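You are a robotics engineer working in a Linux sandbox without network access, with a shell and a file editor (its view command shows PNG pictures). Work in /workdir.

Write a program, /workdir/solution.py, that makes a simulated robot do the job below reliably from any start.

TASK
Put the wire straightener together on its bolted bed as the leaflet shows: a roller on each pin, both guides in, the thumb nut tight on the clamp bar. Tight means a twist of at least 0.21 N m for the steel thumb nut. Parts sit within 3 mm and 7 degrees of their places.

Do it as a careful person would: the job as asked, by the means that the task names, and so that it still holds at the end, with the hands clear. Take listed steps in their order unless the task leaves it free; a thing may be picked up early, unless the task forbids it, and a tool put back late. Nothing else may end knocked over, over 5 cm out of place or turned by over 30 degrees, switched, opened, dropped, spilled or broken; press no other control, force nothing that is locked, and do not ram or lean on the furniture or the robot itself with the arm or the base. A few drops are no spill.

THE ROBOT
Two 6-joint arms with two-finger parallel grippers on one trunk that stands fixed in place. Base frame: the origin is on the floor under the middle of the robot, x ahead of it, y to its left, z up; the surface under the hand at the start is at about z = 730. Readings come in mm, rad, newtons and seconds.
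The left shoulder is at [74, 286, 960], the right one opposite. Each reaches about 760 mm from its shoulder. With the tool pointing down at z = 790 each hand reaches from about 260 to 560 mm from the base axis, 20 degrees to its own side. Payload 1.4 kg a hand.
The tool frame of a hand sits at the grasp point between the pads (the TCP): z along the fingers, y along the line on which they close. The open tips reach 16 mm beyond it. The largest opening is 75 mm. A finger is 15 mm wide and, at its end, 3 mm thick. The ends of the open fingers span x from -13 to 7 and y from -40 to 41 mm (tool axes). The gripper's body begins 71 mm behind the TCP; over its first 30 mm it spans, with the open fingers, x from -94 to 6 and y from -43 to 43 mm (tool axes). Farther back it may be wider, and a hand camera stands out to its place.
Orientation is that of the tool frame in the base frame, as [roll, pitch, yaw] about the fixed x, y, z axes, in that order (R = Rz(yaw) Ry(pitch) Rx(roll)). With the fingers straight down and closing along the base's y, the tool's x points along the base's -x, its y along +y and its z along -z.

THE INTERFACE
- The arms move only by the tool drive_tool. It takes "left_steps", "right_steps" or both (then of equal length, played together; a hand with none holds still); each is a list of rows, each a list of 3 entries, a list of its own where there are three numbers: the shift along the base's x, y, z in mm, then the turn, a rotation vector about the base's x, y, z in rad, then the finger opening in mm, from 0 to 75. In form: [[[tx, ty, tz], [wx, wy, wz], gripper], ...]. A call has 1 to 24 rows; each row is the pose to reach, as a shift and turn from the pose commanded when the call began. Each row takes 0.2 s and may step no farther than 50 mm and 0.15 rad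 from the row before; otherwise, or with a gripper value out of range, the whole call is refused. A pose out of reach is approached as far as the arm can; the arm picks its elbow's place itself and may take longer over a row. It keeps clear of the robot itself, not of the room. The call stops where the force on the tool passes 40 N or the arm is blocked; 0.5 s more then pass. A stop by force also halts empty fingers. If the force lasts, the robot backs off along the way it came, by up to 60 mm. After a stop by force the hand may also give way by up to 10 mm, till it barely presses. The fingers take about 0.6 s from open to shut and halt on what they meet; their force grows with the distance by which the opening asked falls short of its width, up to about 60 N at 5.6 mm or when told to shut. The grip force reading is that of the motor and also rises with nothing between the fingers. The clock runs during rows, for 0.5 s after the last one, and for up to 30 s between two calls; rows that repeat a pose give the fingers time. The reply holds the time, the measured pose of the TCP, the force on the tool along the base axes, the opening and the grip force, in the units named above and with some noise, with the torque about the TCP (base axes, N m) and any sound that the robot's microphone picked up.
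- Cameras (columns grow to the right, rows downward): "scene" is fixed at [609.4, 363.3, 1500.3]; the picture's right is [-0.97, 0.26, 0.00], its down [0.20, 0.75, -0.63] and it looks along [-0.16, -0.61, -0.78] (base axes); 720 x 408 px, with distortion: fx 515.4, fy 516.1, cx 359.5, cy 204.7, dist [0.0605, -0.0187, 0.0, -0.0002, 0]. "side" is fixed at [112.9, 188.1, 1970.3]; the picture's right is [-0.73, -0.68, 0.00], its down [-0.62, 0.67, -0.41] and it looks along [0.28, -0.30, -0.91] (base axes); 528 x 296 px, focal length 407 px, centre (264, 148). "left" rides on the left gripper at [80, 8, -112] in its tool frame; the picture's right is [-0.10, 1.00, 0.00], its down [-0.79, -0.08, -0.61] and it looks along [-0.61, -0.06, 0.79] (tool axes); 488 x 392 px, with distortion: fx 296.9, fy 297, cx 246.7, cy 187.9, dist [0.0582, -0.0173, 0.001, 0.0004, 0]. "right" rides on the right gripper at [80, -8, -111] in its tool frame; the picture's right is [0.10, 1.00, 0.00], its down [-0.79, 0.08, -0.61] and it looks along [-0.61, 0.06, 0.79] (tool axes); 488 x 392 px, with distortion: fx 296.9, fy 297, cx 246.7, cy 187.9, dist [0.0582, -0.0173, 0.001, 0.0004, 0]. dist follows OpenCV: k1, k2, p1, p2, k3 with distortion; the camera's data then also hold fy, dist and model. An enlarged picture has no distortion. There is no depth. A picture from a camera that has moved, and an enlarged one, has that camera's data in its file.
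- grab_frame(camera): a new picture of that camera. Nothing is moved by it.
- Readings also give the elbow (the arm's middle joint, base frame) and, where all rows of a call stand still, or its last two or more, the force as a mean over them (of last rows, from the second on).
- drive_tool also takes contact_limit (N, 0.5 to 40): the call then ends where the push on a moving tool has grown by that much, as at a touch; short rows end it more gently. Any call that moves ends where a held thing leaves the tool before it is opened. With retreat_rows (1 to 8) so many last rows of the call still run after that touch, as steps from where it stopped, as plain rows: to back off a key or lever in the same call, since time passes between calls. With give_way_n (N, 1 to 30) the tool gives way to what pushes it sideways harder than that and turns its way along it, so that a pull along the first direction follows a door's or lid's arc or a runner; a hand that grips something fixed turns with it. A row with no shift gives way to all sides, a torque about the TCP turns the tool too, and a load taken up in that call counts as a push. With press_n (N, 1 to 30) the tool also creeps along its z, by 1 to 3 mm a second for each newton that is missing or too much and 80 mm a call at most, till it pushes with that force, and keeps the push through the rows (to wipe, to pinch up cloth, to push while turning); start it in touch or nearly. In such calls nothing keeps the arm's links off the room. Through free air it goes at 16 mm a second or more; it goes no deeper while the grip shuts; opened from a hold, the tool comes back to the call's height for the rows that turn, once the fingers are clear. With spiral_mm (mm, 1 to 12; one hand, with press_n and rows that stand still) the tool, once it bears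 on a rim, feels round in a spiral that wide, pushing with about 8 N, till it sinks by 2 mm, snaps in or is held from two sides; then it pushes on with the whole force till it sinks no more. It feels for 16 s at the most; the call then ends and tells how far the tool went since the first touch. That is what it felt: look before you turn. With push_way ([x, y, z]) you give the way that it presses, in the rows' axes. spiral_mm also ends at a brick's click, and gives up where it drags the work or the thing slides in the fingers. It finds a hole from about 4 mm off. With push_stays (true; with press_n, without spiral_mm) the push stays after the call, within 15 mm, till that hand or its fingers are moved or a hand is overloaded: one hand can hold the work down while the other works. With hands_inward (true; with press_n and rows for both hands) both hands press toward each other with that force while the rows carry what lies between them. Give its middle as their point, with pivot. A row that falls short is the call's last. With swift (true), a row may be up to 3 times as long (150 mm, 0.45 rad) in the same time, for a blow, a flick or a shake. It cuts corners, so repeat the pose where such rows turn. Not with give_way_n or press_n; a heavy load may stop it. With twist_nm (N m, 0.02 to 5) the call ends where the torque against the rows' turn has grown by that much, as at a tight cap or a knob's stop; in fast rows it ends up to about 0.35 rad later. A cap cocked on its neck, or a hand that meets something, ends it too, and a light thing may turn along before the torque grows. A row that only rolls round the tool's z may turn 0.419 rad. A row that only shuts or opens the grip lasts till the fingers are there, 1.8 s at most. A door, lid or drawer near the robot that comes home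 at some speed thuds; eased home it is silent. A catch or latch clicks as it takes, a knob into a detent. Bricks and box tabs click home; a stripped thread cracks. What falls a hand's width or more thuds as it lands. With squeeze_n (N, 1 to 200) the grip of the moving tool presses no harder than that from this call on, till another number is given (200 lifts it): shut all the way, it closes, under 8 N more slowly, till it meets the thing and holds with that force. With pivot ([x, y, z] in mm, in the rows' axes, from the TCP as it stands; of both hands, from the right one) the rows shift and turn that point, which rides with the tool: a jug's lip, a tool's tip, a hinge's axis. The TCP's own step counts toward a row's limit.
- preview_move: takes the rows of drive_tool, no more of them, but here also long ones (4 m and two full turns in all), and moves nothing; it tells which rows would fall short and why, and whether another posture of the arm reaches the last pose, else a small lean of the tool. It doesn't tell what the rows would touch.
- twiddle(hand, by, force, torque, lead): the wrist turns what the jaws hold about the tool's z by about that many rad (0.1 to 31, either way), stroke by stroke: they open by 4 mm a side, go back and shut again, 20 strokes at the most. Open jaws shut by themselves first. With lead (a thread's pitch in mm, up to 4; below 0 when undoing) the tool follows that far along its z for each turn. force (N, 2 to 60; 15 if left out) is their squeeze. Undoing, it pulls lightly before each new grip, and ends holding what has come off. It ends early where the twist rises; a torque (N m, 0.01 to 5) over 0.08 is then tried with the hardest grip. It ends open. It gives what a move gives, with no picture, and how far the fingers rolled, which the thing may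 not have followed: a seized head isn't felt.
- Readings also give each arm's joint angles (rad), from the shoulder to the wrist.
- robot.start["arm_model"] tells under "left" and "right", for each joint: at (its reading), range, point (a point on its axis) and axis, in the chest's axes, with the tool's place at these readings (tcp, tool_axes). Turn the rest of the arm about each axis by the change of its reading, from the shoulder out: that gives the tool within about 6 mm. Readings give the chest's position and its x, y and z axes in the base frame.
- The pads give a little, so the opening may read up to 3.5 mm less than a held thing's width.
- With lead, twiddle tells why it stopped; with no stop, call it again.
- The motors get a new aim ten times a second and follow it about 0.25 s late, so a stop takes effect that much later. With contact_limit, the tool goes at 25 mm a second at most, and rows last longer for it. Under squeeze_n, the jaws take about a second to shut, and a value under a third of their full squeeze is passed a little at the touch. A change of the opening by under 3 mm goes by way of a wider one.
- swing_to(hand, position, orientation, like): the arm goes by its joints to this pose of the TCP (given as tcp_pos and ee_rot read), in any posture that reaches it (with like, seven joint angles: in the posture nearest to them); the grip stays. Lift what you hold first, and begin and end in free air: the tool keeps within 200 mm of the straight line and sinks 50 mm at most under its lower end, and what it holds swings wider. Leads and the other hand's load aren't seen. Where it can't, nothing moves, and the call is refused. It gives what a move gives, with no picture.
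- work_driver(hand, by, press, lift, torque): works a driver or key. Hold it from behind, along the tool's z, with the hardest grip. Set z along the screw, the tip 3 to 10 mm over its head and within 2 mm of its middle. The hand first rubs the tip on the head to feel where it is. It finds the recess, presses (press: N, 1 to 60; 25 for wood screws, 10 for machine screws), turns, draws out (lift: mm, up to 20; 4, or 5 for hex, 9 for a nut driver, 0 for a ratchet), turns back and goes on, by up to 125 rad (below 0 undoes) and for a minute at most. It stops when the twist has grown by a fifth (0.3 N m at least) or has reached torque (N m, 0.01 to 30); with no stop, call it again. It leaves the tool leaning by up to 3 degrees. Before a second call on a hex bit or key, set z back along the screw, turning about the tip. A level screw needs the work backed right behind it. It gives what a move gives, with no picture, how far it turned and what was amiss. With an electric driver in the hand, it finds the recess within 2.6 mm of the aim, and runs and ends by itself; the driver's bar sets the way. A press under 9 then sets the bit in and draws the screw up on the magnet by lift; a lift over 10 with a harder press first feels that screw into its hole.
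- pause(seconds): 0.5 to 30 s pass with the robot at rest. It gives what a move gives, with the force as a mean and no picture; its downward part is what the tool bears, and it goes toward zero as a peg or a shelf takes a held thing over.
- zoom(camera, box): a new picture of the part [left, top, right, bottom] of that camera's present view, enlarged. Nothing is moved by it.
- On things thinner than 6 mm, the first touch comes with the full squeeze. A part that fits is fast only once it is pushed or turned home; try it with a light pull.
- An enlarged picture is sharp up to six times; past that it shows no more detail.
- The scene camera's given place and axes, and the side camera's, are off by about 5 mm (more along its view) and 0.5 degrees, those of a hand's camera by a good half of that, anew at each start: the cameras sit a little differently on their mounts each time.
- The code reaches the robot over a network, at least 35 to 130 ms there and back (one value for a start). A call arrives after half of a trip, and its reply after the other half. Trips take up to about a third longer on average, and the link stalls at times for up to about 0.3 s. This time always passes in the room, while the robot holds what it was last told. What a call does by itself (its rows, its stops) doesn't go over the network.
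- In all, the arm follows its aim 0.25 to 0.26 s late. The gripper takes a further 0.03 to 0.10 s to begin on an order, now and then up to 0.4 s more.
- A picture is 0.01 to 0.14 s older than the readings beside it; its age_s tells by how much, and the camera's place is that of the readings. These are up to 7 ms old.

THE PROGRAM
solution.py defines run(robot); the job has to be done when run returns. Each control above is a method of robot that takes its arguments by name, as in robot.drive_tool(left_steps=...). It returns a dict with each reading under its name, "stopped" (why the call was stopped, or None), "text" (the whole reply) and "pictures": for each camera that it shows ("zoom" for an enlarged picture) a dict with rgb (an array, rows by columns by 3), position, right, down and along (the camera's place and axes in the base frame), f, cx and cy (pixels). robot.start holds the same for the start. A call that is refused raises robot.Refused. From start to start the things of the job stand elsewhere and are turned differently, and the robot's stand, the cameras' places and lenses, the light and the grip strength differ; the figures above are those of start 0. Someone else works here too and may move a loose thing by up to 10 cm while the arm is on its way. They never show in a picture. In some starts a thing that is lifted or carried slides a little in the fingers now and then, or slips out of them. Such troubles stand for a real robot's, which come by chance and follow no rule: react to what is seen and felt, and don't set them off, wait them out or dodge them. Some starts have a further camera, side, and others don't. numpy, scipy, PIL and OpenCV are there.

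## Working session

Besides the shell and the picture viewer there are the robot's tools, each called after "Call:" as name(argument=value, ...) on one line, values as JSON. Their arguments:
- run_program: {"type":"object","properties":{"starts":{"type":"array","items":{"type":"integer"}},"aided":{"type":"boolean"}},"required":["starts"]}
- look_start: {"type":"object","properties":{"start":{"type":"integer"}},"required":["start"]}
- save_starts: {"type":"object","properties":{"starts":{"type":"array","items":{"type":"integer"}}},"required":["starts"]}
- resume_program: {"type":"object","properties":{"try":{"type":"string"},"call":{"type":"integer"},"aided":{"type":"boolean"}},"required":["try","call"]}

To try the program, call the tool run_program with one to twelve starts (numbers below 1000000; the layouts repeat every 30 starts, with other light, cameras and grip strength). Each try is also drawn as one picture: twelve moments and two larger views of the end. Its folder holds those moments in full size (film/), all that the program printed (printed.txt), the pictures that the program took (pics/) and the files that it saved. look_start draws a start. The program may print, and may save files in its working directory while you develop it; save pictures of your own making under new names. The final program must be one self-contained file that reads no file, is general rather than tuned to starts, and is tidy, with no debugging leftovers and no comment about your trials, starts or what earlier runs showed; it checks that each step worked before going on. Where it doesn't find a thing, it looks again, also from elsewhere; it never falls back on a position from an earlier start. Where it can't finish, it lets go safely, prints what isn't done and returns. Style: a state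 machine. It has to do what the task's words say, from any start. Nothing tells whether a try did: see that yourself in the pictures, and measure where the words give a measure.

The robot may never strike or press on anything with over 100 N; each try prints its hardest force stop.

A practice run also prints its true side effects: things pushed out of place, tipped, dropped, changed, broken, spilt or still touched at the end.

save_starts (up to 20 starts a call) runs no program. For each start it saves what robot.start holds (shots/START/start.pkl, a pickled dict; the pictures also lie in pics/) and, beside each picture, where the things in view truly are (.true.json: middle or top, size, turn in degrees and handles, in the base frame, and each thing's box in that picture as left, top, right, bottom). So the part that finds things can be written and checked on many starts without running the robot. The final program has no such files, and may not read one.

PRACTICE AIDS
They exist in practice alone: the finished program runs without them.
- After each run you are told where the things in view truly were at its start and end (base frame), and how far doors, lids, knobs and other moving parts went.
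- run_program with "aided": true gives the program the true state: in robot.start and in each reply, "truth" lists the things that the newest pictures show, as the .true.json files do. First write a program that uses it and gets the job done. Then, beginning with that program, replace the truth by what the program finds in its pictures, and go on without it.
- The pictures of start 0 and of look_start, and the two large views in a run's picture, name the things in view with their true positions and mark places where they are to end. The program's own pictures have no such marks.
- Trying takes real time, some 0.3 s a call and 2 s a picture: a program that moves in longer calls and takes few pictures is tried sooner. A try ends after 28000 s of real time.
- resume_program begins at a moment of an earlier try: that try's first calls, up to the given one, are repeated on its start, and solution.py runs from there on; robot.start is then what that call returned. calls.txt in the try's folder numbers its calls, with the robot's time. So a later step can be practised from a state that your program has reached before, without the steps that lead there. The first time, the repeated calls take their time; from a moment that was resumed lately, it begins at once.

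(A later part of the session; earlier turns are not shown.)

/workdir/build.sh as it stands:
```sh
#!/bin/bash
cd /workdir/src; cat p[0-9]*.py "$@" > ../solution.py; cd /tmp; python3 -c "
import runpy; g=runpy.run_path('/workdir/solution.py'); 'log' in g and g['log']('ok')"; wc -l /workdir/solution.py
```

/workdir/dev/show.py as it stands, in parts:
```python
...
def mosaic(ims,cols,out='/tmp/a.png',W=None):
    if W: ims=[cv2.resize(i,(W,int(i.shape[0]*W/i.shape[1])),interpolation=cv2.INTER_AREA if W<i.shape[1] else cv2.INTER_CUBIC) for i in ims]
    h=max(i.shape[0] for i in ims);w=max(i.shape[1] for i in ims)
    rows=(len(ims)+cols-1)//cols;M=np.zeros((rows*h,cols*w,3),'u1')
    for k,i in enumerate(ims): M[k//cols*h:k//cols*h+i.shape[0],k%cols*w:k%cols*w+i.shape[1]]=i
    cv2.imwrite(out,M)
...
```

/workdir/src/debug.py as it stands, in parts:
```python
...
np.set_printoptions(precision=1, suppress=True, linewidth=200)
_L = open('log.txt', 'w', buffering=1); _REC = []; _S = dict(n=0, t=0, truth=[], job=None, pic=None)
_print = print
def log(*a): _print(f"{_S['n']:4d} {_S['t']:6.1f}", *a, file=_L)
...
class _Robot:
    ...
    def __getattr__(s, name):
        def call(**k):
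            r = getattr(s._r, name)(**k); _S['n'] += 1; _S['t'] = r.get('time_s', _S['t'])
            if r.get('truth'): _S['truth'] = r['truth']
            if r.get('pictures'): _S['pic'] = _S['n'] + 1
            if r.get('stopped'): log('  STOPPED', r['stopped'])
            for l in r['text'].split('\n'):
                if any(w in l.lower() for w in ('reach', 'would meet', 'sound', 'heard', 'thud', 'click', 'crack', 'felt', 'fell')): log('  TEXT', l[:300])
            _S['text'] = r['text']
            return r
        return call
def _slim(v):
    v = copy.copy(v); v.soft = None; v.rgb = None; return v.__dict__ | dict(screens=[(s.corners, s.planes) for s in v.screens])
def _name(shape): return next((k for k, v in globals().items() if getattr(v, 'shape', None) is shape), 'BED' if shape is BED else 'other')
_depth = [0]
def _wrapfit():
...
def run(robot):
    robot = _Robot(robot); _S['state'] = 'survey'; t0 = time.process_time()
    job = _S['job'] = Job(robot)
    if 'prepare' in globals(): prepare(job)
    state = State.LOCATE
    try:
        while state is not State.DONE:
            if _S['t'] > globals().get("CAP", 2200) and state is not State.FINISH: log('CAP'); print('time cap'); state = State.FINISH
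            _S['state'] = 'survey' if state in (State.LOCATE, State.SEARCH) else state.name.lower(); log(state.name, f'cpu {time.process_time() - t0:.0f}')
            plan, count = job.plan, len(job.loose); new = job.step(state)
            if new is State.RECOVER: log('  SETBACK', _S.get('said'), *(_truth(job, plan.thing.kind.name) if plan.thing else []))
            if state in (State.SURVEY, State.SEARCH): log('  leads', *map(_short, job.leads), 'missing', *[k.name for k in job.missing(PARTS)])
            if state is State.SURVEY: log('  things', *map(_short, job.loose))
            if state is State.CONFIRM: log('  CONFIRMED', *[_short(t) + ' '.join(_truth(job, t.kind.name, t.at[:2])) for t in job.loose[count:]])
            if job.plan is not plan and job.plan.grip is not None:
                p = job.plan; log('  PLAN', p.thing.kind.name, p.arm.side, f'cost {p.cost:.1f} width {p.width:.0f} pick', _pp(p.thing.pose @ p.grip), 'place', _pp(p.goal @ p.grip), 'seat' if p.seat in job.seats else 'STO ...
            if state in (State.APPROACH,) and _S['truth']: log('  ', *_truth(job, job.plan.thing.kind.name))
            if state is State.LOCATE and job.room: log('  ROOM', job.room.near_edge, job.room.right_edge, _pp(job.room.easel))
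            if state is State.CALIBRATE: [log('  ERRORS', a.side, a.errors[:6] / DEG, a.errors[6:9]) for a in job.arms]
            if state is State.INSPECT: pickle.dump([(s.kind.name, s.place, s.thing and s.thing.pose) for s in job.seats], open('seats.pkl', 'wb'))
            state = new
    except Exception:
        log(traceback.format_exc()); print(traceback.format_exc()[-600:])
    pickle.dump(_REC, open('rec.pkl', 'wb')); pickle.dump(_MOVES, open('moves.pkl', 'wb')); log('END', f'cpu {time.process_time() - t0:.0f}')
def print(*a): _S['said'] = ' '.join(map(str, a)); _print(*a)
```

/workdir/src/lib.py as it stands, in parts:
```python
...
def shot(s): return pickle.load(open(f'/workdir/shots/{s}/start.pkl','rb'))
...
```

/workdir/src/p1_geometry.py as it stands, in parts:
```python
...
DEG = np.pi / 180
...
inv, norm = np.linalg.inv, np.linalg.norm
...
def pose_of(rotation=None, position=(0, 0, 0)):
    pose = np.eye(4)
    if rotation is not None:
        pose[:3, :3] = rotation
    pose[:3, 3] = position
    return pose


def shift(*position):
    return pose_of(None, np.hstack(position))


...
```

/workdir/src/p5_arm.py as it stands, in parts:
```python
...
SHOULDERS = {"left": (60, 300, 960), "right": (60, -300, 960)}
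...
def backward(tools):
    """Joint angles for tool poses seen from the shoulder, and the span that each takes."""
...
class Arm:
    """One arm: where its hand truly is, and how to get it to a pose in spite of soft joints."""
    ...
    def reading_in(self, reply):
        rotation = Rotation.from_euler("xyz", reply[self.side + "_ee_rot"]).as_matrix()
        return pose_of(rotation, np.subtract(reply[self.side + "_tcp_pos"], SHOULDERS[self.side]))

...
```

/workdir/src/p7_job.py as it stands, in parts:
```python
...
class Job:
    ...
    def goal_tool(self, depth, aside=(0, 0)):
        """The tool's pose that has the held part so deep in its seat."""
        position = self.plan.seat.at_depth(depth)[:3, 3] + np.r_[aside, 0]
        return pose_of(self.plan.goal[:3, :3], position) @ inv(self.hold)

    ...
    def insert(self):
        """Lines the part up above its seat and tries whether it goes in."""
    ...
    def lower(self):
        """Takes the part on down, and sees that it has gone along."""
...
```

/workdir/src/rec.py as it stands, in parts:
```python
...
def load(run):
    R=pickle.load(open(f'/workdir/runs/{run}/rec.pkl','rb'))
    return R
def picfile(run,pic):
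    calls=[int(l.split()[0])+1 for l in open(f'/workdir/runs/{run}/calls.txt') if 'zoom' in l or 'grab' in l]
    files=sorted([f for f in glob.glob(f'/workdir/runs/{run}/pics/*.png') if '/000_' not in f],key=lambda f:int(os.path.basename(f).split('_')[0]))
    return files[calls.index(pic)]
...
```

View /workdir/runs/038_start27/film.png

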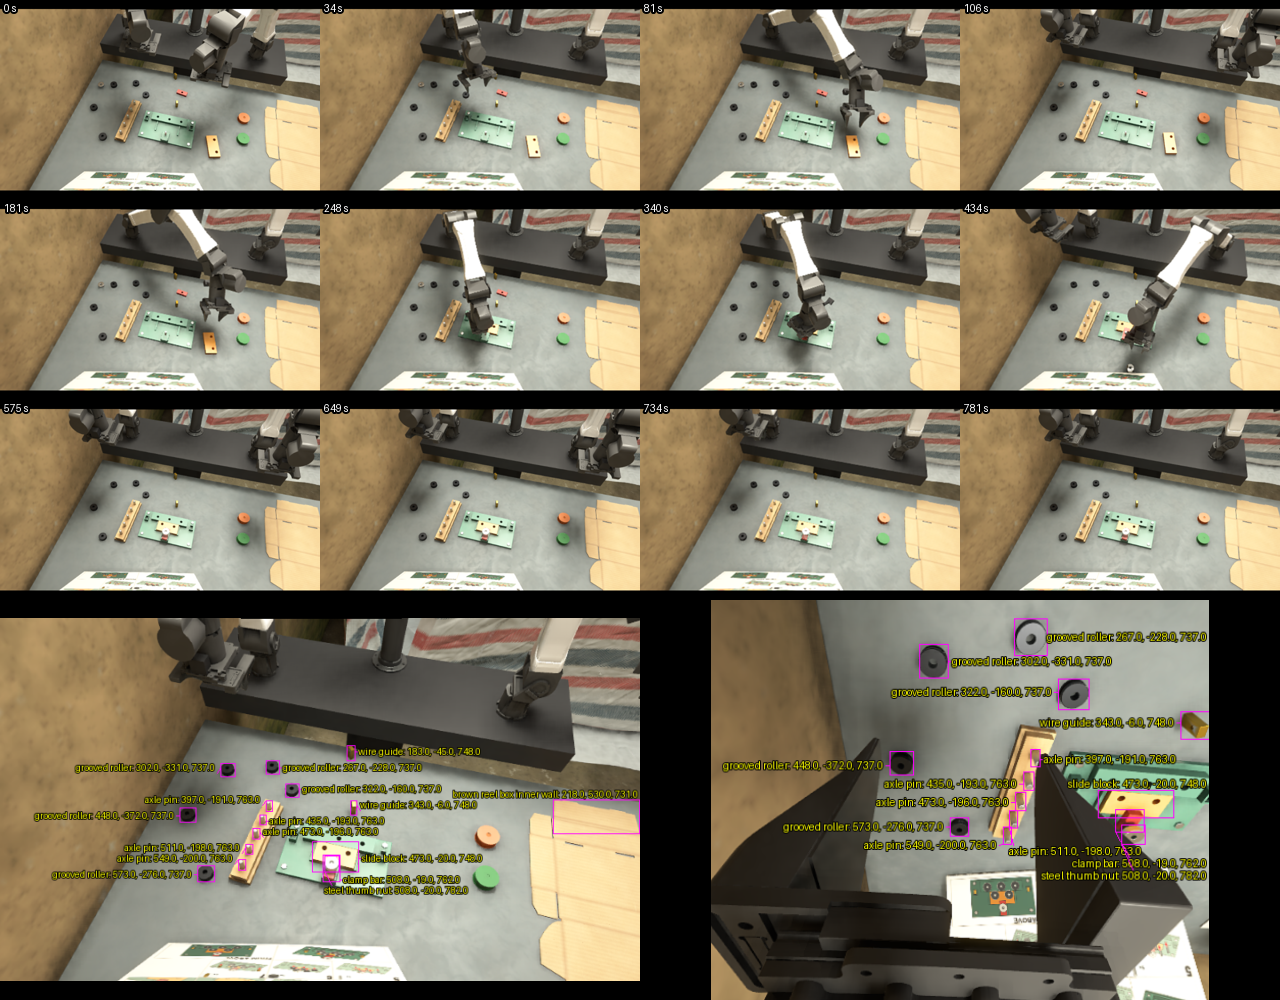

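```bash
cd /workdir && awk '{printf "%s:%s:%s ", $1, $2, substr($4,1,1); for(i=5;i<=NF;i++) printf "%s ", $i; if (NR%12==0) print ""}' runs/038_start27/calls.txt | cut -c1-260 | sed -n 8,40p; ls runs/038_start27/pics | grep png | tr '\n' ' ' | cut -c1-3000
```

```text
85:201.2:d 86:201.3:g 87:203.2:d 88:204.7:d 89:206.7:d 90:206.8:g 91:210.8:d 92:210.9:g 93:212.8:d 94:212.9:z 95:214.3:d 96:214.4:g 
97:216.0:d 98:217.4:d 99:219.4:d 100:219.6:g 101:221.1:d 102:221.2:g 103:223.0:d 104:224.0:d 105:225.7:d 106:225.8:g 107:226.0:z 108:231.4:d 
109:231.5:g 110:231.7:z 111:235.9:d 112:236.1:g 113:236.2:z 114:239.7:d 115:241.6:d 116:241.7:g 117:244.2:d 118:245.4:d 119:248.5:d 120:250.5:d 
121:251.6:d 122:252.8:d 123:254.4:d 124:255.9:d 125:256.0:g 126:256.2:z 127:260.2:d 128:260.3:z 129:262.5:d 130:262.6:z 131:264.0:d 132:265.6:d 
133:266.8:d 134:268.1:d 135:269.9:d 136:274.6:d 137:274.9:g 138:275.1:z 139:276.6:d 140:276.8:g 141:278.9:d 142:280.7:d 143:282.8:d 144:282.9:g 
145:284.4:d 146:284.5:g 147:287.2:d 148:287.3:g 149:288.8:d 150:290.0:d 151:291.4:d 152:293.0:d 153:293.1:g 154:293.3:z 155:298.9:d 156:299.0:z 
157:301.1:d 158:301.2:z 159:302.7:d 160:304.0:d 161:305.2:d 162:306.8:d 163:308.1:d 164:309.3:d 165:311.1:d 166:316.6:d 167:321.0:d 168:321.1:g 
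169:321.4:z 170:323.3:d 171:323.4:g 172:326.0:d 173:328.6:d 174:330.7:d 175:330.8:g 176:332.9:d 177:338.5:d 178:340.4:d 179:341.6:d 180:342.8:d 
181:344.2:d 182:344.4:g 183:344.6:z 184:347.7:d 185:347.8:g 186:348.1:z 187:352.0:d 188:352.1:g 189:352.3:z 190:353.4:d 191:354.7:d 192:358.8:d 
193:363.8:d 194:363.9:g 195:364.1:z 196:364.2:z 197:364.3:z 198:364.5:z 199:376.1:d 200:380.3:d 201:380.4:z 202:384.7:d 203:384.8:z 204:388.4:d 
205:388.5:z 206:391.0:d 207:391.1:z 208:392.6:d 209:393.9:d 210:395.1:d 211:396.5:d 212:397.8:d 213:399.0:d 214:400.8:d 215:402.3:d 216:403.5:d 
217:408.8:d 218:410.8:d 219:410.9:g 220:411.1:z 221:411.2:z 222:411.4:z 223:411.5:z 224:422.0:d 225:426.2:d 226:426.3:z 227:430.6:d 228:430.7:z 
229:434.4:d 230:434.5:z 231:436.9:d 232:437.0:z 233:438.5:d 234:440.2:d 235:441.4:d 236:443.2:d 237:446.5:d 238:446.6:g 239:446.8:z 240:448.1:d 
241:448.3:g 242:449.8:d 243:451.4:d 244:453.5:d 245:453.6:g 246:455.1:d 247:460.5:d 248:462.4:d 249:464.0:d 250:465.3:d 251:466.5:d 252:466.6:g 
253:466.8:z 254:472.7:d 255:477.3:d 256:482.9:d 257:484.5:d 258:486.1:d 259:486.2:g 260:488.1:d 261:489.4:d 262:490.6:d 263:490.7:g 264:490.9:z 
265:492.4:d 266:493.9:d 267:495.3:d 268:496.5:d 269:502.1:d 270:504.5:d 271:505.7:d 272:511.3:d 273:513.5:d 274:515.3:d 275:517.4:d 276:519.4:d 
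277:521.1:d 278:525.6:d 279:526.8:d 280:527.8:d 281:529.7:d 282:534.1:d 283:539.2:d 284:539.3:g 285:539.4:z 286:539.6:z 287:539.7:z 288:539.9:z 
289:540.1:g 290:540.3:z 291:545.7:d 292:550.6:d 293:552.1:d 294:553.1:d 295:554.5:d 296:556.6:d 297:557.6:d 298:558.6:d 299:559.9:d 300:562.2:d 
301:563.2:d 302:564.3:d 303:565.5:d 304:569.6:d 305:574.6:d 306:574.7:g 307:574.9:z 308:575.0:z 309:575.1:z 310:575.3:z 311:575.5:g 312:575.7:z 
313:580.8:d 314:581.6:d 315:582.6:d 316:583.7:d 317:584.9:d 318:586.6:d 319:591.6:d 320:591.7:g 321:591.9:z 322:592.0:z 323:592.2:z 324:592.3:z 
325:600.4:g 326:600.6:z 327:605.7:d 328:610.0:d 329:610.1:g 330:610.3:z 331:616.1:d 332:617.1:d 333:619.1:d 334:619.3:g 335:621.6:d 336:623.8:d 
337:626.3:d 338:626.4:g 339:626.6:z 340:628.9:d 341:630.0:d 342:631.0:d 343:632.0:d 344:633.7:d 345:638.3:d 346:639.1:d 347:640.2:d 348:641.4:d 
349:643.6:d 350:648.7:d 351:648.8:g 352:649.0:z 353:649.1:z 354:649.2:z 355:649.4:z 356:655.5:g 357:655.7:z 358:660.8:d 359:665.0:d 360:665.1:g 
361:665.4:z 362:671.1:d 363:672.4:d 364:675.0:d 365:675.1:g 366:676.6:d 367:677.6:d 368:678.6:d 369:680.3:d 370:684.9:d 371:685.9:d 372:687.0:d 
373:688.2:d 374:690.3:d 375:695.3:d 376:695.4:g 377:695.6:z 378:695.7:z 379:695.8:z 380:696.0:z 381:701.5:g 382:701.8:z 383:706.9:d 384:711.1:d 
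385:711.2:g 386:711.5:z 387:717.4:d 388:718.6:d 389:720.7:d 390:721.7:d 391:722.7:d 392:724.4:d 393:728.4:d 394:729.2:d 395:730.3:d 396:731.5:d 
397:734.0:d 398:739.0:d 399:739.1:g 400:739.3:z 401:739.4:z 402:739.5:z 403:739.7:z 404:745.7:g 405:745.9:z 406:751.0:d 407:755.2:d 408:755.4:g 
409:755.6:z 410:761.3:d 411:762.6:d 412:765.4:d 413:765.5:g 414:766.7:d 415:767.7:d 416:768.9:d 417:770.5:d 418:774.1:d 419:775.0:d 420:776.0:d 
421:777.2:d 422:779.9:d 423:780.7:d 
000_left.png 000_right.png 000_scene.png 000_side.png 001_scene.png 002_zoom.png 006_left.png 008_left.png 011_left.png 013_left.png 016_left.png 022_right.png 024_right.png 027_right.png 029_right.png 032_right.png 036_scene.png 037_zoom.png 038_zoom.png 039_zoom.png 040_zoom.png 041_zoom.png 047_zoom.png 049_zoom.png 062_scene.png 063_zoom.png 064_zoom.png 065_zoom.png 066_zoom.png 070_zoom.png 073_zoom.png 078_zoom.png 081_zoom.png 085_zoom.png 087_zoom.png 091_zoom.png 093_zoom.png 103_right.png 104_zoom.png 106_right.png 111_right.png 113_right.png 116_zoom.png 118_right.png 122_right.png 124_right.png 129_right.png 130_zoom.png 132_right.png 133_zoom.png 136_right.png 137_zoom.png 140_right.png 150_right.png 151_zoom.png 153_zoom.png 156_zoom.png 163_right.png 164_zoom.png 167_right.png 171_right.png 173_right.png 175_right.png 181_right.png 182_zoom.png 184_zoom.png 186_zoom.png 197_right.png 198_zoom.png 201_right.png 205_right.png 213_right.png 214_zoom.png 216_right.png 217_zoom.png 219_right.png 220_zoom.png 226_scene.png 227_zoom.png 228_zoom.png 229_zoom.png 230_zoom.png 233_zoom.png 236_zoom.png 238_zoom.png 240_zoom.png 253_scene.png 254_zoom.png 255_zoom.png 256_zoom.png 257_zoom.png 260_zoom.png 262_zoom.png 265_zoom.png 267_zoom.png 273_left.png 274_zoom.png 276_left.png 280_left.png 288_left.png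 289_zoom.png 296_right.png 300_right.png 301_zoom.png 322_scene.png 323_zoom.png 324_zoom.png 325_zoom.png 326_zoom.png 327_right.png 328_zoom.png 345_scene.png 346_zoom.png 347_zoom.png 348_zoom.png 349_zoom.png 350_right.png 351_zoom.png 359_scene.png 360_zoom.png 361_zoom.png 362_zoom.png 363_zoom.png 364_right.png 365_zoom.png 368_right.png 369_zoom.png 373_right.png 378_right.png 379_zoom.png 391_scene.png 392_zoom.png 393_zoom.png 394_zoom.png 395_zoom.png 396_right.png 397_zoom.png 400_right.png 401_zoom.png 405_right.png 417_scene.png 418_zoom.png 419_zoom.png 420_zoom.png 421_zoom.png 422_right.png 423_zoom.png 426_right.png 427_zoom.png 441_scene.png 442_zoom.png 443_zoom.png 444_zoom.png 445_zoom.png 446_right.png 447_zoom.png 450_right.png 451_zoom.png 455_right.png 
```

```bash
cd /workdir && python3 - <<'E'
s=open('src/debug.py').read()
s=s.replace("""            _S['text'] = r['text']
""","""            _S['text'] = r['text']
            if name == 'drive_tool':
                side = 'left' if 'left_steps' in k else 'right'; a = next(a for a in _S['job'].arms if a.side == side)
                _CALLS.append(dict(n=_S['n'], side=side, steps=k[side + '_steps'], command=a.command.copy(), known=a.command_known, sag=a.sag.copy(), reply={q: v for q, v in r.items() if q not in ('pictures', 'truth')}))
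                if r.get('stopped') or 'out of reach' in r['text']:
                    log('  JOINTS', side, np.array(r[side + '_joint angles']) / DEG, 'ik', backward(a.reading_in(r))[0] / DEG, 'sag', a.sag / DEG, 'known', a.command_known, 'rows', len(k[side + '_steps']))
""").replace("_REC = [];","_REC = []; _CALLS = [];").replace("pickle.dump(_MOVES,","pickle.dump(_CALLS, open('calls.pkl', 'wb')); pickle.dump(_MOVES,")
s=s.replace('globals().get("CAP", 2200)','globals().get("CAP", 2200)')
open('src/debug.py','w').write(s)
open('/workdir/src/x_cap.py','w').write('\nCAP = 640\n')
E
./build.sh debug.py x_cap.py
```

```text
2768 /workdir/solution.py
```

Call:
run_program(starts=[27], aided=true)

```text
start 27: the program ran to its end; ended at 649 s after 315 calls; force stops 0; side effects: none; picture: runs/039_start27/film.png
truly, at the start (base frame, mm): slide block middle [503.0, 178.0, 738.0], turned -164.0 degrees; axle pin middle [397.0, -191.0, 763.0], turned -94.0 degrees; grooved roller middle [448.0, -372.0, 737.0], turned 18.0 degrees; axle pin middle [435.0, -193.0, 763.0], turned -94.0 degrees; grooved roller middle [573.0, -276.0, 737.0], turned 157.0 degrees; axle pin middle [473.0, -196.0, 763.0], turned -94.0 degrees; grooved roller middle [322.0, -160.0, 737.0], turned 51.0 degrees; axle pin middle [511.0, -198.0, 763.0], turned -94.0 degrees; grooved roller middle [267.0, -228.0, 737.0], turned 161.0 degrees; axle pin middle [549.0, -200.0, 763.0], turned -94.0 degrees; grooved roller middle [302.0, -331.0, 737.0], turned 71.0 degrees; wire guide middle [183.0, -45.0, 748.0], turned 136.0 degrees; wire guide middle [343.0, -6.0, 748.0], turned -74.0 degrees; clamp bar middle [268.0, 6.0, 736.0], turned 170.0 degrees; steel thumb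 nut middle [320.0, -389.0, 737.0], turned -113.0 degrees; copper reel middle [340.0, 295.0, 740.0], turned -90.0 degrees
truly, at the end (base frame, mm): slide block middle [472.0, -20.0, 748.0], turned -90.0 degrees; axle pin middle [397.0, -191.0, 763.0], turned -94.0 degrees; grooved roller middle [448.0, -372.0, 737.0], turned 18.0 degrees; axle pin middle [435.0, -193.0, 763.0], turned -94.0 degrees; grooved roller middle [573.0, -276.0, 737.0], turned 157.0 degrees; axle pin middle [422.0, -10.0, 761.0], turned -132.0 degrees; grooved roller middle [322.0, -160.0, 737.0], turned 51.0 degrees; axle pin middle [463.0, -46.0, 761.0], turned -80.0 degrees; grooved roller middle [267.0, -228.0, 737.0], turned 161.0 degrees; axle pin middle [463.0, 6.0, 761.0], turned -70.0 degrees; grooved roller middle [302.0, -331.0, 737.0], turned 71.0 degrees; wire guide middle [183.0, -45.0, 748.0], turned 136.0 degrees; wire guide middle [343.0, -6.0, 748.0], turned -74.0 degrees; clamp bar middle [508.0, -21.0, 762.0], turned -89.0 degrees; steel thumb nut middle [508.0, -20.0, 775.0], turned 49.0 degrees; brown reel box inner wall middle [218.0, 530.0, 731.0], turned to -0.0 degrees (shut 90.0, open 0.0)
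truly, parts that move: brown reel box inner wall turns from 90 (shut) to 0 (open) degrees: -0 at the start, -0 to -0 on the way, -0 at the end; brown reel box front wall turns from 90 (shut) to 0 (open) degrees: -0 at the start, -0 to -0 on the way, -0 at the end
Setback in GRASP: the clamp bar is not where it was
time cap
Not done: a pin is not in its place.
Not done: a pin is not in its place.
Not done: a pin is not in its place.
Not done: a roller is not in its place.
Not done: a roller is not in its place.
Not done: a roller is not in its place.
Not done: a roller is not in its place.
Not done: a roller is not in its place.
Not done: a guide is not in its place.
Not done: a guide is not in its place.
```

```bash
cd /workdir && cat > /tmp/j.py <<'E'
import sys;sys.path.insert(0,'/workdir/src')
from rec import *
run='038_start27'
calls=[int(l.split()[0]) for l in open(f'/workdir/runs/{run}/calls.txt') if 'zoom' in l or 'grab' in l]
files=sorted([f for f in glob.glob(f'/workdir/runs/{run}/pics/*.png') if '/000_' not in f],key=lambda f:int(os.path.basename(f).split('_')[0]))
j0=json.load(open(f'/workdir/runs/{run}/pics/000_right.json'));print(j0)
def pose(j): return pose_of(Rotation.from_matrix(np.transpose([j[n] for n in ('right','down','along')])).as_matrix(),j['position'])
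s=shot(0);class_=type('R',(),{})();class_.start=s;a=Arm(class_,'right')
ims=[]
np.set_printoptions(precision=1,suppress=True,linewidth=200)
for c,f in zip(calls,files):
    if 'right' in f:
        j=json.load(open(f[:-4]+'.json'));T=inv(shift(SHOULDERS['right']))@pose(j)@inv(a.read_mount);q,sp=backward(T)
        print(c,os.path.basename(f),T[:3,3]+SHOULDERS['right'],q/DEG,round(float(sp)))
        if c>165: im=cv2.imread(f)[::-1,::-1].copy();cv2.putText(im,str(c),(4,20),0,.7,(0,255,255),2);ims.append(cv2.resize(im,None,fx=.6,fy=.6))
mosaic(ims,5)
E
python3 /tmp/j.py
```

```text
{'position': [214.8, -167.7, 1125.1], 'right': [-0.1055, 0.9944, 0.0089], 'down': [0.784, 0.0776, 0.616], 'along': [0.6117, 0.0719, -0.7877], 'f': 296.9, 'cx': 246.7, 'cy': 187.9, 'fy': 297.0, 'dist': [0.0582, -0.0173, 0.001, 0.0004, 0], 'model': 'radial', 'age_s': 0.03}
17 022_right.png [366.9 -94.1 886.2] [ 33.7   8.5 119.8  22.    0.6  -0.4] 311
19 024_right.png [ 439.6 -105.3  855.7] [ 25.1  28.2  98.4  33.7  14.6 -38.6] 382
21 027_right.png [378.4 -13.7 854. ] [ 45.6  28.9  97.9  34.6 -19.9  45.9] 383
23 029_right.png [443.8 -82.2 858.7] [23.8 41.9 75.5 52.6 16.4 -3.8] 443
25 032_right.png [353.5 -73.3 857.7] [ 47.2   6.2 142.1 -15.5 -21.8   0.5] 225
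83 103_right.png [474.3 -41.7 820.4] [ 26.2  41.4  87.7  29.6  28.9 -55.7] 413
86 106_right.png [477.2 -40.6 795.7] [ 25.8  44.6  88.4  25.6  30.  -55.6] 411
90 111_right.png [474.2 -30.4 781.8] [ 25.8  47.2  88.2  23.2  33.9 -55.6] 411
92 113_right.png [473.1 -27.8 781.5] [ 26.3  46.2  90.4  20.2  33.2 -55.5] 405
96 118_right.png [474.  -36.8 795.3] [ 25.3  45.3  87.8  26.1  33.4 -55.7] 412
100 122_right.png [472.5 -35.  777.2] [ 25.3  47.2  89.5  22.2  34.2 -55.6] 408
102 124_right.png [472.8 -35.1 775.4] [ 25.2  47.5  89.3  22.1  34.4 -55.6] 408
106 129_right.png [476.9 -33.2 818.5] [ 25.2  43.   86.8  28.2  34.3 -55.6] 415
109 132_right.png [410.9 -15.8 847.2] [ 40.3  34.6  90.   36.3 -12.6  37. ] 406
112 136_right.png [444.2 -66.5 851.7] [ 30.1  31.8  94.   31.7  10.5 -29.3] 395
116 140_right.png [473.2 -78.6 797.4] [28.8 51.7 71.  46.2 -2.2  1.4] 453
125 150_right.png [467.5 -79.9 819.3] [29.3 49.6 69.7 50.5 -3.   1.9] 456
137 163_right.png [506.8 -22.6 828. ] [ 32.4  57.3  53.9  52.4 -10.2  34.4] 485
140 167_right.png [499.8 -10.5 824.7] [ 34.4  55.5  58.1  48.4 -11.9  35. ] 478
144 171_right.png [505.1 -13.9 802.2] [ 34.3  56.9  60.9  43.5 -13.6  35.1] 473
146 173_right.png [504.5 -13.5 798.6] [ 34.4  57.1  61.5  42.8 -13.7  35.1] 472
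148 175_right.png [504.1 -13.2 782.3] [ 34.4  58.5  62.6  40.4 -13.6  35.2] 470
153 181_right.png [505.5 -14.5 822. ] [ 34.3  55.3  59.4  46.4 -13.9  35.2] 476
168 197_right.png [488.2 -12.9 834.5] [ 33.4  59.8  46.9  65.8  15.  -67.8] 495
171 201_right.png [493.4 -25.6 822.9] [ 31.5  62.1  45.1  67.2  16.3 -68.5] 497
175 205_right.png [496.5 -31.1 800.2] [ 29.5  64.5  45.8  65.4  20.5 -70.3] 496
182 213_right.png [502.8 -11.7 816.1] [ 34.3  63.2  44.7  64.1 -18.1  72.8] 498
185 216_right.png [440.9 -18.5 849.3] [ 39.2  40.8  79.1  42.8 -16.8  37. ] 435
188 219_right.png [476.4 -76.1 852.6] [ 28.3  38.1  83.   38.3   7.3 -29.5] 425
259 296_right.png [507.9 -22.9 826.6] [ 32.8  64.2  40.2  69.1  11.2 -75.6] 503
263 300_right.png [501.4 -23.5 793.9] [ 32.9  67.4  41.3  67.5  12.  -76.4] 501
289 327_right.png [ 322.3 -281.  1048.3] [ 5.   1.2 86.8 82.9 -2.9  6.2] 415
311 350_right.png [ 260.9 -306.  1011. ] [-2.   0.3 98.8 87.6  0.2  0.7] 381
325 364_right.png [ 241.9 -300.   997.1] [  1.4  -7.8 108.4  81.8  -2.5   3.6] 350
329 368_right.png [417.2  -4.2 841.2] [ 41.2  41.8  78.6  45.7 -14.2  40.5] 436
334 373_right.png [473.2 -38.6 803.6] [ 32.8  52.2  68.3  52.4  13.  -74.9] 459
338 378_right.png [472.9 -46.3 780.9] [ 32.5  55.6  67.2  52.9  11.8 -76.5] 461
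356 396_right.png [ 254.4 -301.2 1004.7] [  1.4  -7.4 105.8  81.3  -3.1   4.2] 358
360 400_right.png [411.8 -11.4 818.2] [ 41.9  44.3  79.7  45.  -16.6  40.8] 433
365 405_right.png [449.8 -49.5 768.6] [ 32.9  57.2  67.3  56.2  13.9 -74.9] 461
381 422_right.png [ 254.9 -298.8 1003.1] [  1.8  -7.3 106.1  80.9  -2.9   4.5] 357
385 426_right.png [426.  -14.3 812.7] [ 41.1  45.4  79.4  42.5 -18.3  39.4] 434
404 446_right.png [ 246.6 -299.9 1013.8] [  1.6  -7.9 104.4  84.3  -3.    4.5] 363
408 450_right.png [428.9 -20.3 816.8] [ 40.5  45.2  78.8  43.6 -18.8  38.9] 435
413 455_right.png [465.3 -48.2 772.7] [ 32.9  63.8  53.5  66.   11.6 -76.1] 485
```

View /tmp/a.png

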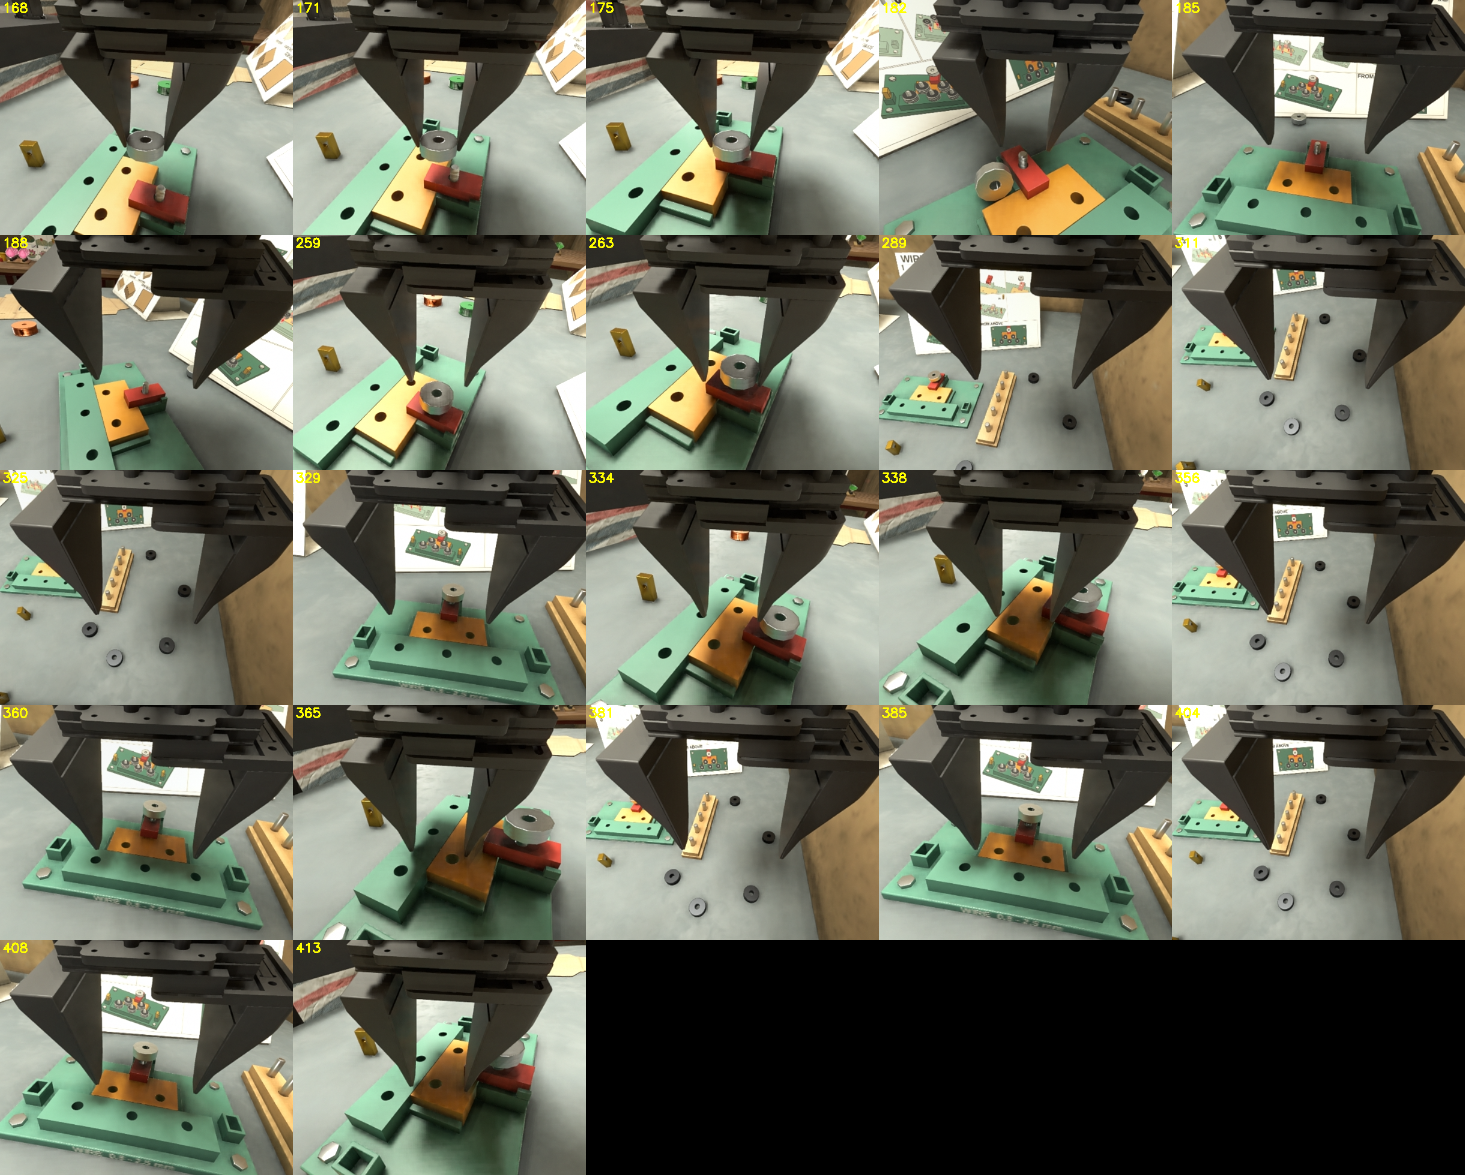

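```bash
cd /workdir && cat > /tmp/s.py <<'E'
import sys;sys.path.insert(0,'/workdir/src')
from lib import *
np.set_printoptions(precision=2,suppress=True,linewidth=220)
run,side,a,b=sys.argv[1],sys.argv[2],int(sys.argv[3]),int(sys.argv[4])
for m in pickle.load(open(f'/workdir/runs/{run}/moves.pkl','rb')):
    if m['side']==side and a<=m['n']<=b and m['free']:
        print(m['n'],m['state'][:6].ljust(6),'q',(m['end']/DEG).round(0),'sag',m['sag']/DEG,'miss',(m['end_links']-m['targets'][-1])/DEG)
E
python3 /tmp/s.py 035_start46 right 565 625; grep -A8 "STOPPED" runs/035_start46/log.txt | cut -c1-200; python3 /tmp/s.py 035_start49 left 30 90;  grep -A6 "STOPPED" runs/035_start49/log.txt | cut -c1-200; ls /workdir /workdir/dev
```

```text
569 releas q [26. 56. 63. 40. -5. 17.] sag [ 0.12 -0.02 -0.17 -0.25 -0.18  0.25] miss [ 0.01  0.57 -1.02  0.21 -0.02 -0.02]
570 releas q [26. 54. 64. 42. -5. 17.] sag [ 0.12 -0.39  0.48 -0.38 -0.17  0.27] miss [ 0.09 -0.24  0.45 -0.32 -0.03 -0.03]
573 approa q [ 40.  14. 128.  24.  11. -25.] sag [ 0.07 -0.27  0.26 -0.22 -0.16  0.28] miss [-0.08 -0.55  0.54 -0.28 -0.22  0.11]
575 grasp  q [ 44.  27. 124.  15.  10. -23.] sag [ 0.14  0.19 -0.19  0.01  0.02  0.19] miss [ 0.1   0.19 -0.52  0.29 -0.05 -0.16]
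577 grasp  q [ 44.  28. 126.  13.  10. -22.] sag [ 0.07  0.07  0.15 -0.18  0.06  0.29] miss [ 0.    0.06  0.43 -0.3   0.05  0.11]
578 grasp  q [ 44.  28. 125.  13.  10. -22.] sag [ 0.07  0.04 -0.06 -0.04  0.03  0.24] miss [ 0.05 -0.03  0.11 -0.13 -0.1  -0.03]
579 grasp  q [ 44.  30. 126.  11.  10. -22.] sag [ 0.05  0.05 -0.1   0.02  0.08  0.25] miss [ 0.   -0.1   0.23 -0.04  0.01  0.05]
583 recove q [ 43.  18. 120.  28.  10. -22.] sag [ 0.05  0.09 -0.2   0.04  0.07  0.23] miss [ 0.    0.07  0.11 -0.34 -0.07  0.03]
584 survey q [ -3.  -3. 106.  82.   1.   0.] sag [ 0.05  0.09 -0.2   0.04  0.07  0.23] miss [ 0.05 -0.5   0.19  0.31  0.19 -0.1 ]
594 confir q [ 44.  23. 112.  44.  -2.  34.] sag [ 0.01  0.52 -0.36 -0.23 -0.09  0.31] miss [-0.26  0.23  0.05 -0.28  0.15 -0.43]
596 confir q [ 43.  24. 111.  45.   4. -36.] sag [ 0.22  0.34 -0.4  -0.   -0.21  0.66] miss [ 0.19  0.36  0.   -0.36 -0.28  0.42]
598 approa q [ 38.  21. 118.  36.  19. -57.] sag [ 0.06  0.04 -0.4   0.31  0.03  0.3 ] miss [-0.04 -0.22 -0.24  0.71 -0.16  0.01]
600 grasp  q [ 42.  30. 118.  25.  18. -54.] sag [ 0.09  0.19 -0.23 -0.2   0.14  0.29] miss [-0.01  0.25 -0.26  0.23  0.26 -0.14]
602 grasp  q [ 42.  31. 119.  24.  18. -54.] sag [ 0.1   0.04 -0.07 -0.34 -0.02  0.38] miss [ 0.21  0.08 -0.07 -0.3  -0.05  0.21]
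603 grasp  q [ 42.  31. 119.  24.  18. -54.] sag [-0.   -0.   -0.04 -0.19  0.01  0.28] miss [ 0.   -0.1   0.28 -0.16 -0.11 -0.04]
604 grasp  q [ 42.  33. 119.  22.  18. -54.] sag [-0.    0.04 -0.15 -0.13  0.06  0.3 ] miss [ 0.   -0.06  0.    0.16 -0.06 -0.02]
606 grasp  q [ 42.  23. 115.  36.  18. -54.] sag [-0.    0.06 -0.15 -0.2   0.08  0.31] miss [-0.06  0.1  -0.12 -0.09 -0.11 -0.14]
607 carry  q [ 18.  57.  57.  54.  12. -28.] sag [ 0.04 -0.01 -0.07 -0.13  0.16  0.41] miss [-0.19 -0.19  0.05  0.15  0.22 -0.09]
610 insert q [ 19.  57.  58.  52.  11. -27.] sag [ 0.2   0.14 -0.11 -0.25 -0.02  0.48] miss [-0.01  0.09  0.51 -0.37 -0.01  0.02]
612 insert q [ 19.  57.  59.  51.  11. -27.] sag [ 0.2   0.1  -0.38 -0.06 -0.01  0.47] miss [ 0.03 -0.12  0.1   0.08  0.   -0.04]
613 insert q [ 19.  57.  60.  50.  12. -28.] sag [ 0.19  0.15 -0.42 -0.09 -0.01  0.49] miss [ 0.03 -0.29  0.74 -0.71  0.13 -0.09]
616 insert q [ 19.  57.  58.  52.  11. -27.] sag [ 0.18  0.27 -0.73  0.2  -0.07  0.53] miss [ 0.03  0.04  0.09 -0.17 -0.04  0.06]
618 insert q [ 19.  57.  58.  52.  11. -27.] sag [ 0.17  0.25 -0.77  0.28 -0.05  0.5 ] miss [ 0.01  0.25 -0.8   0.18 -0.1   0.05]
620 insert q [ 18.  57.  59.  51.  12. -28.] sag [ 0.16  0.15 -0.45  0.21 -0.01  0.48] miss [ 0.07 -0.01 -0.13  0.11  0.05  0.04]
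621 insert q [ 18.  57.  60.  50.  11. -28.] sag [ 0.13  0.16 -0.39  0.16 -0.03  0.46] miss [-0.04  0.03  0.11  0.12 -0.01  0.12]
 582  928.2   STOPPED stopped in row 6 (right hand): the held thing left the tool; the commanded pose is now the measured one
 582  928.2   SETBACK Setback in GRASP: stopped in row 6 (right hand): the held thing left the tool; the commanded pose is now the measured one truth [-280.1    8.9    7. ] yaw 137 tilt 0
 582  928.2 RECOVER cpu 66
 583  929.3   fingers 6.0 -> 6.1 0.1 N, hand moved [0.0 0.0 -0.1 | -0.0 -0.0 0.1]
 584  930.5   glide r (-282.5 19.0 100.8 yaw -110 lean 20.3) miss [0.5 0.2 -0.7 | 0.1 -0.1 -0.0] F [-0.1  0.7 -1.5] gap 6.1
 584  930.5 SURVEY cpu 66
 585  934.7   travel r (-314.0 -239.0 265.0 yaw 180 lean 0.0) miss [-2.3 0.8 1.3 | 0.2 -0.0 0.1] F [ 0.3 -0.1 -1.5] gap 75.0
 586  936.5   travel l (-476.4 558.6 265.0 yaw -100 lean 0.0) miss [1.6 0.9 -0.4 | 0.3 -0.0 0.0] F [-0.1 -0.1 -0.6] gap 75.3
 593  936.5   leads rol -276,18,7 0.78; rol~ 24,24,49 0.34; missing roller
33 approa q [-47.  46.  86.  70.  10.  30.] sag [-0.13  0.13  0.06 -0.19  0.06 -0.19] miss [-0.22 -0.06  0.13 -0.38 -0.09 -0.46]
36 grasp  q [-46.  49.  93.  60.  10.  31.] sag [ 0.07  0.18 -0.05  0.16  0.15  0.23] miss [ 0.06  0.22  0.17  0.08 -0.06 -0.03]
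38 grasp  q [-46.  50.  92.  59.  10.  31.] sag [ 0.03  0.04 -0.16  0.1   0.19  0.25] miss [ 0.   -0.08 -0.08 -0.05  0.07  0.09]
39 grasp  q [-46.  51.  92.  59.  10.  31.] sag [ 0.03  0.08 -0.13  0.13  0.16  0.21] miss [ 0.    0.22 -0.02  0.25  0.1  -0.12]
40 grasp  q [-46.  51.  92.  58.  10.  31.] sag [ 0.03 -0.01 -0.12  0.02  0.12  0.26] miss [ 0.    0.16 -0.16  0.06 -0.02  0.05]
44 recove q [-46.  41.  89.  71.  10.  31.] sag [ 0.03 -0.08 -0.06 -0.    0.13  0.24] miss [-0.   -0.08  0.07 -0.11 -0.04 -0.05]
45 survey q [ 88.  -6. 107.  83.   0.  -0.] sag [ 0.03 -0.08 -0.06 -0.    0.13  0.24] miss [0.47 0.11 0.01 0.31 0.08 0.51]
54 confir q [-36.  18. 120.  43.  -3.  38.] sag [-0.41 -0.17 -0.06 -0.29  0.05 -0.23] miss [-0.5   0.18 -0.02 -0.05 -0.05 -0.62]
57 confir q [-37.  17. 120.  42.   3. -32.] sag [ 0.04 -0.33 -0.05 -0.24  0.1   0.33] miss [-0.01 -0.56  0.55 -0.62 -0.1   0.39]
59 approa q [-51.  46.  85.  69.  12.  38.] sag [ 0.05  0.14 -0.52  0.29  0.19 -0.  ] miss [-0.01  0.25 -0.6   0.43 -0.18 -0.42]
61 grasp  q [-50.  50.  92.  59.  12.  39.] sag [ 0.06 -0.07 -0.01 -0.08  0.34  0.35] miss [-0.07  0.09  0.19  0.05  0.09 -0.26]
63 grasp  q [-50.  50.  91.  59.  12.  39.] sag [ 0.1  -0.13 -0.13 -0.11  0.28  0.52] miss [ 0.   -0.06 -0.38  0.05 -0.06  0.05]
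64 grasp  q [-50.  50.  91.  58.  12.  39.] sag [ 0.1  -0.1   0.05 -0.13  0.31  0.49] miss [-0.   -0.12  0.2  -0.03 -0.13 -0.02]
65 grasp  q [-50.  51.  91.  58.  12.  39.] sag [ 0.1  -0.05 -0.03 -0.12  0.37  0.5 ] miss [-0.    0.13 -0.37  0.33  0.    0.02]
67 grasp  q [-50.  43.  88.  66.  12.  39.] sag [ 0.1  -0.11  0.12 -0.26  0.36  0.49] miss [-0.01  0.55 -0.08 -2.3  -0.74  0.02]
68 carry  q [ -25.   50.   74.   52.  -15. -114.] sag [ 0.11 -0.49  0.18  0.95  0.89  0.48] miss [ 0.08 -0.69  1.53  1.19  3.27  0.42]
72 insert q [ -26.   54.   74.   47.  -15. -115.] sag [ 0.04  0.14 -1.22 -0.15 -0.69  0.09] miss [-0.1  -0.07 -0.32  0.58  1.91 -0.17]
74 insert q [ -26.   55.   75.   46.  -16. -115.] sag [ 0.1   0.18 -1.03 -0.49 -1.72  0.2 ] miss [-0.03  0.16  0.06  0.09  0.86 -0.13]
75 insert q [ -26.   55.   75.   45.  -17. -115.] sag [ 0.11  0.1  -1.06 -0.53 -2.13  0.26] miss [ 0.1  -0.05  0.13 -0.04  0.29 -0.15]
80 insert q [ -26.   54.   74.   46.  -18. -115.] sag [ 0.07  0.12 -1.12 -0.52 -2.26  0.32] miss [ 0.08 -0.01  0.09 -0.21 -0.39 -0.09]
82 insert q [ -26.   54.   74.   47.  -18. -115.] sag [ 0.03  0.13 -1.16 -0.41 -2.06  0.37] miss [-0.05  0.12 -0.42  0.22 -0.1  -0.16]
84 insert q [ -25.   54.   76.   45.  -18. -115.] sag [ 0.05  0.08 -0.99 -0.51 -2.02  0.43] miss [ 0.13 -0.33  1.   -0.66 -0.12 -0.08]
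85 insert q [ -26.   55.   75.   45.  -17. -115.] sag [-0.    0.21 -1.39 -0.24 -1.97  0.47] miss [-0.16 -0.18 -0.02  0.09 -0.   -0.04]
  43   85.0   STOPPED stopped in row 6 (left hand): the held thing left the tool; the commanded pose is now the measured one
  43   85.0   SETBACK Setback in GRASP: stopped in row 6 (left hand): the held thing left the tool; the commanded pose is now the measured one truth [-170.4  134.4    8. ] yaw 92 tilt 0
  43   85.0 RECOVER cpu 17
  44   86.2   fingers 6.0 -> 6.0 0.0 N, hand moved [-0.0 0.1 0.0 | 0.0 -0.0 -0.0]
  45   87.4   glide l (-173.3 131.7 106.6 yaw 103 lean 20.0) miss [-0.0 -0.2 -0.0 | -0.1 -0.1 0.1] F [-0.4  0.6 -1.5] gap 6.0
  45   87.4 SURVEY cpu 17
  47   96.2   travel l (-414.1 519.3 265.0 yaw -90 lean 0.0) miss [-2.3 -1.3 -0.1 | -0.4 0.1 -0.0] F [ 0.2  1.6 -0.9] gap 74.9
/workdir:
build.sh
dev
old
pics
runs
shots
solution.py
src
start0

/workdir/dev:
ba.pkl
base.py
beds.pkl
body.py
cal.pkl
cal7.py
depths.py
e1.py
e2.py
e3.py
e4.py
e5.py
fallen_plan.py
fit0.py
graze.py
kin0.py
leaf.py
m1.py
m2.py
m3.py
m4.py
m5.py
m6.py
m7.py
m8.py
m9.py
models.py
pecks.py
plan.py
reach.py
reloc.py
roller.py
shade.py
show.py
sight.pkl
sight.py
stand.py
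stand2.py
sum.sh
survey.py
```

```bash
cd /workdir && cat > /tmp/s2.py <<'E'
import sys;sys.path.insert(0,'/workdir/src')
from lib import *
np.set_printoptions(precision=1,suppress=True,linewidth=220)
for f in sorted(glob.glob('/workdir/runs/0[23]*/moves.pkl')):
    run=f.split('/')[-2]
    if run<'022': continue
    M=pickle.load(open(f,'rb'));L=open(f.replace('moves.pkl','log.txt')).read().split('\n')
    for side in ('left','right'):
        halts=[int(l.split()[0]) for l in L if ('STOPPED' in l or 'out of reach' in l) and side in l.lower()]
        ms=[m for m in M if m['side']==side and m['free'] and not m['load']]
        for tag,sel in (('before',[m for m in ms if not halts or m['n']<halts[0]]),('AFTER',[m for m in ms if halts and m['n']>=halts[0]])):
            if len(sel)>25:
                S=np.array([m['sag'] for m in sel])/DEG
                if tag=='AFTER' or abs(S).max()>2.2: print(run,side[0],tag,len(sel),len(halts),'mean',S.mean(0),'sd',S.std(0),'max',abs(S).max(0))
                if tag=='before': globals().setdefault('A',[]).append(S)
A=np.vstack(A);np.set_printoptions(precision=2);print(A.mean(0),A.std(0),np.quantile(abs(A),.999,axis=0))
E
python3 /tmp/s2.py
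```

```text
028_start6 l before 34 0 mean [ 0.  -0.1  0.3 -0.4  0.1  0. ] sd [0.1 0.3 0.5 0.6 0.3 0.2] max [0.3 0.8 2.  2.7 1.1 0.4]
028_start6 r AFTER 134 1 mean [ 0.3 -1.6  1.3 -1.6  0.2  0.1] sd [0.4 0.6 0.9 1.  1.2 0.4] max [1.9 2.6 2.9 3.1 2.3 1.4]
030_start10 r AFTER 129 1 mean [ 0.2  0.1  0.3 -0.2 -0.2 -0.1] sd [0.1 0.4 0.7 0.6 0.2 0.2] max [0.5 1.1 2.6 1.9 0.8 0.5]
030_start14 r before 174 0 mean [-0.   0.1 -0.2  0.1  0.1  0.1] sd [0.1 0.2 0.4 0.4 0.3 0.2] max [0.2 0.9 1.7 1.3 2.2 1.5]
030_start19 l before 45 0 mean [ 0.  -0.   0.  -0.1 -0.1  0. ] sd [0.1 0.2 0.2 0.3 0.4 0.4] max [0.4 0.4 0.6 1.2 2.4 1. ]
031_start13 l before 98 0 mean [ 0.   0.  -0.1  0.2  0.1 -0.1] sd [0.1 0.2 0.4 0.4 0.4 0.2] max [0.3 0.6 1.2 1.8 2.7 0.6]
032_start49 l before 91 1 mean [ 0.   0.  -0.1  0.  -0.   0.1] sd [0.1 0.1 0.2 0.3 0.3 0.3] max [0.3 0.5 0.8 1.4 2.5 1. ]
032_start49 l AFTER 34 1 mean [-0.1 -0.3  0.2 -0.3 -0.1  0.7] sd [0.1 0.2 0.4 0.3 0.3 0.3] max [0.3 0.7 1.1 1.1 0.6 1.1]
032_start49 r AFTER 48 1 mean [ 0.1 -0.3  0.1  0.1  0.4 -0.1] sd [0.2 0.3 0.5 0.5 0.2 0.1] max [0.5 0.9 1.7 1.3 0.7 0.5]
034_start32 r before 142 0 mean [-0.   0.  -0.2  0.1  0.  -0.1] sd [0.1 0.3 0.5 0.3 0.2 0.2] max [0.3 1.4 2.3 1.5 0.6 0.5]
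035_start46 l before 31 1 mean [ 0.1 -0.1 -0.1 -0.1 -0.2 -0. ] sd [0.1 0.2 0.4 0.4 0.4 0.1] max [0.2 0.9 1.2 1.3 2.2 0.3]
035_start49 r before 131 0 mean [ 0.1  0.4 -0.8  0.6  0.3 -0.2] sd [0.1 0.4 0.8 0.6 0.3 0.1] max [0.3 1.7 3.6 2.3 0.7 0.6]
036_start35 l before 34 0 mean [-0.  -0.1  0.1 -0.2 -0.1  0. ] sd [0.1 0.2 0.4 0.5 0.6 0.3] max [0.3 0.7 1.4 1.7 2.8 0.8]
[ 0.01  0.03 -0.14  0.05  0.03 -0.  ] [0.09 0.26 0.45 0.38 0.25 0.19] [0.43 1.44 2.8  2.07 2.27 0.98]
```

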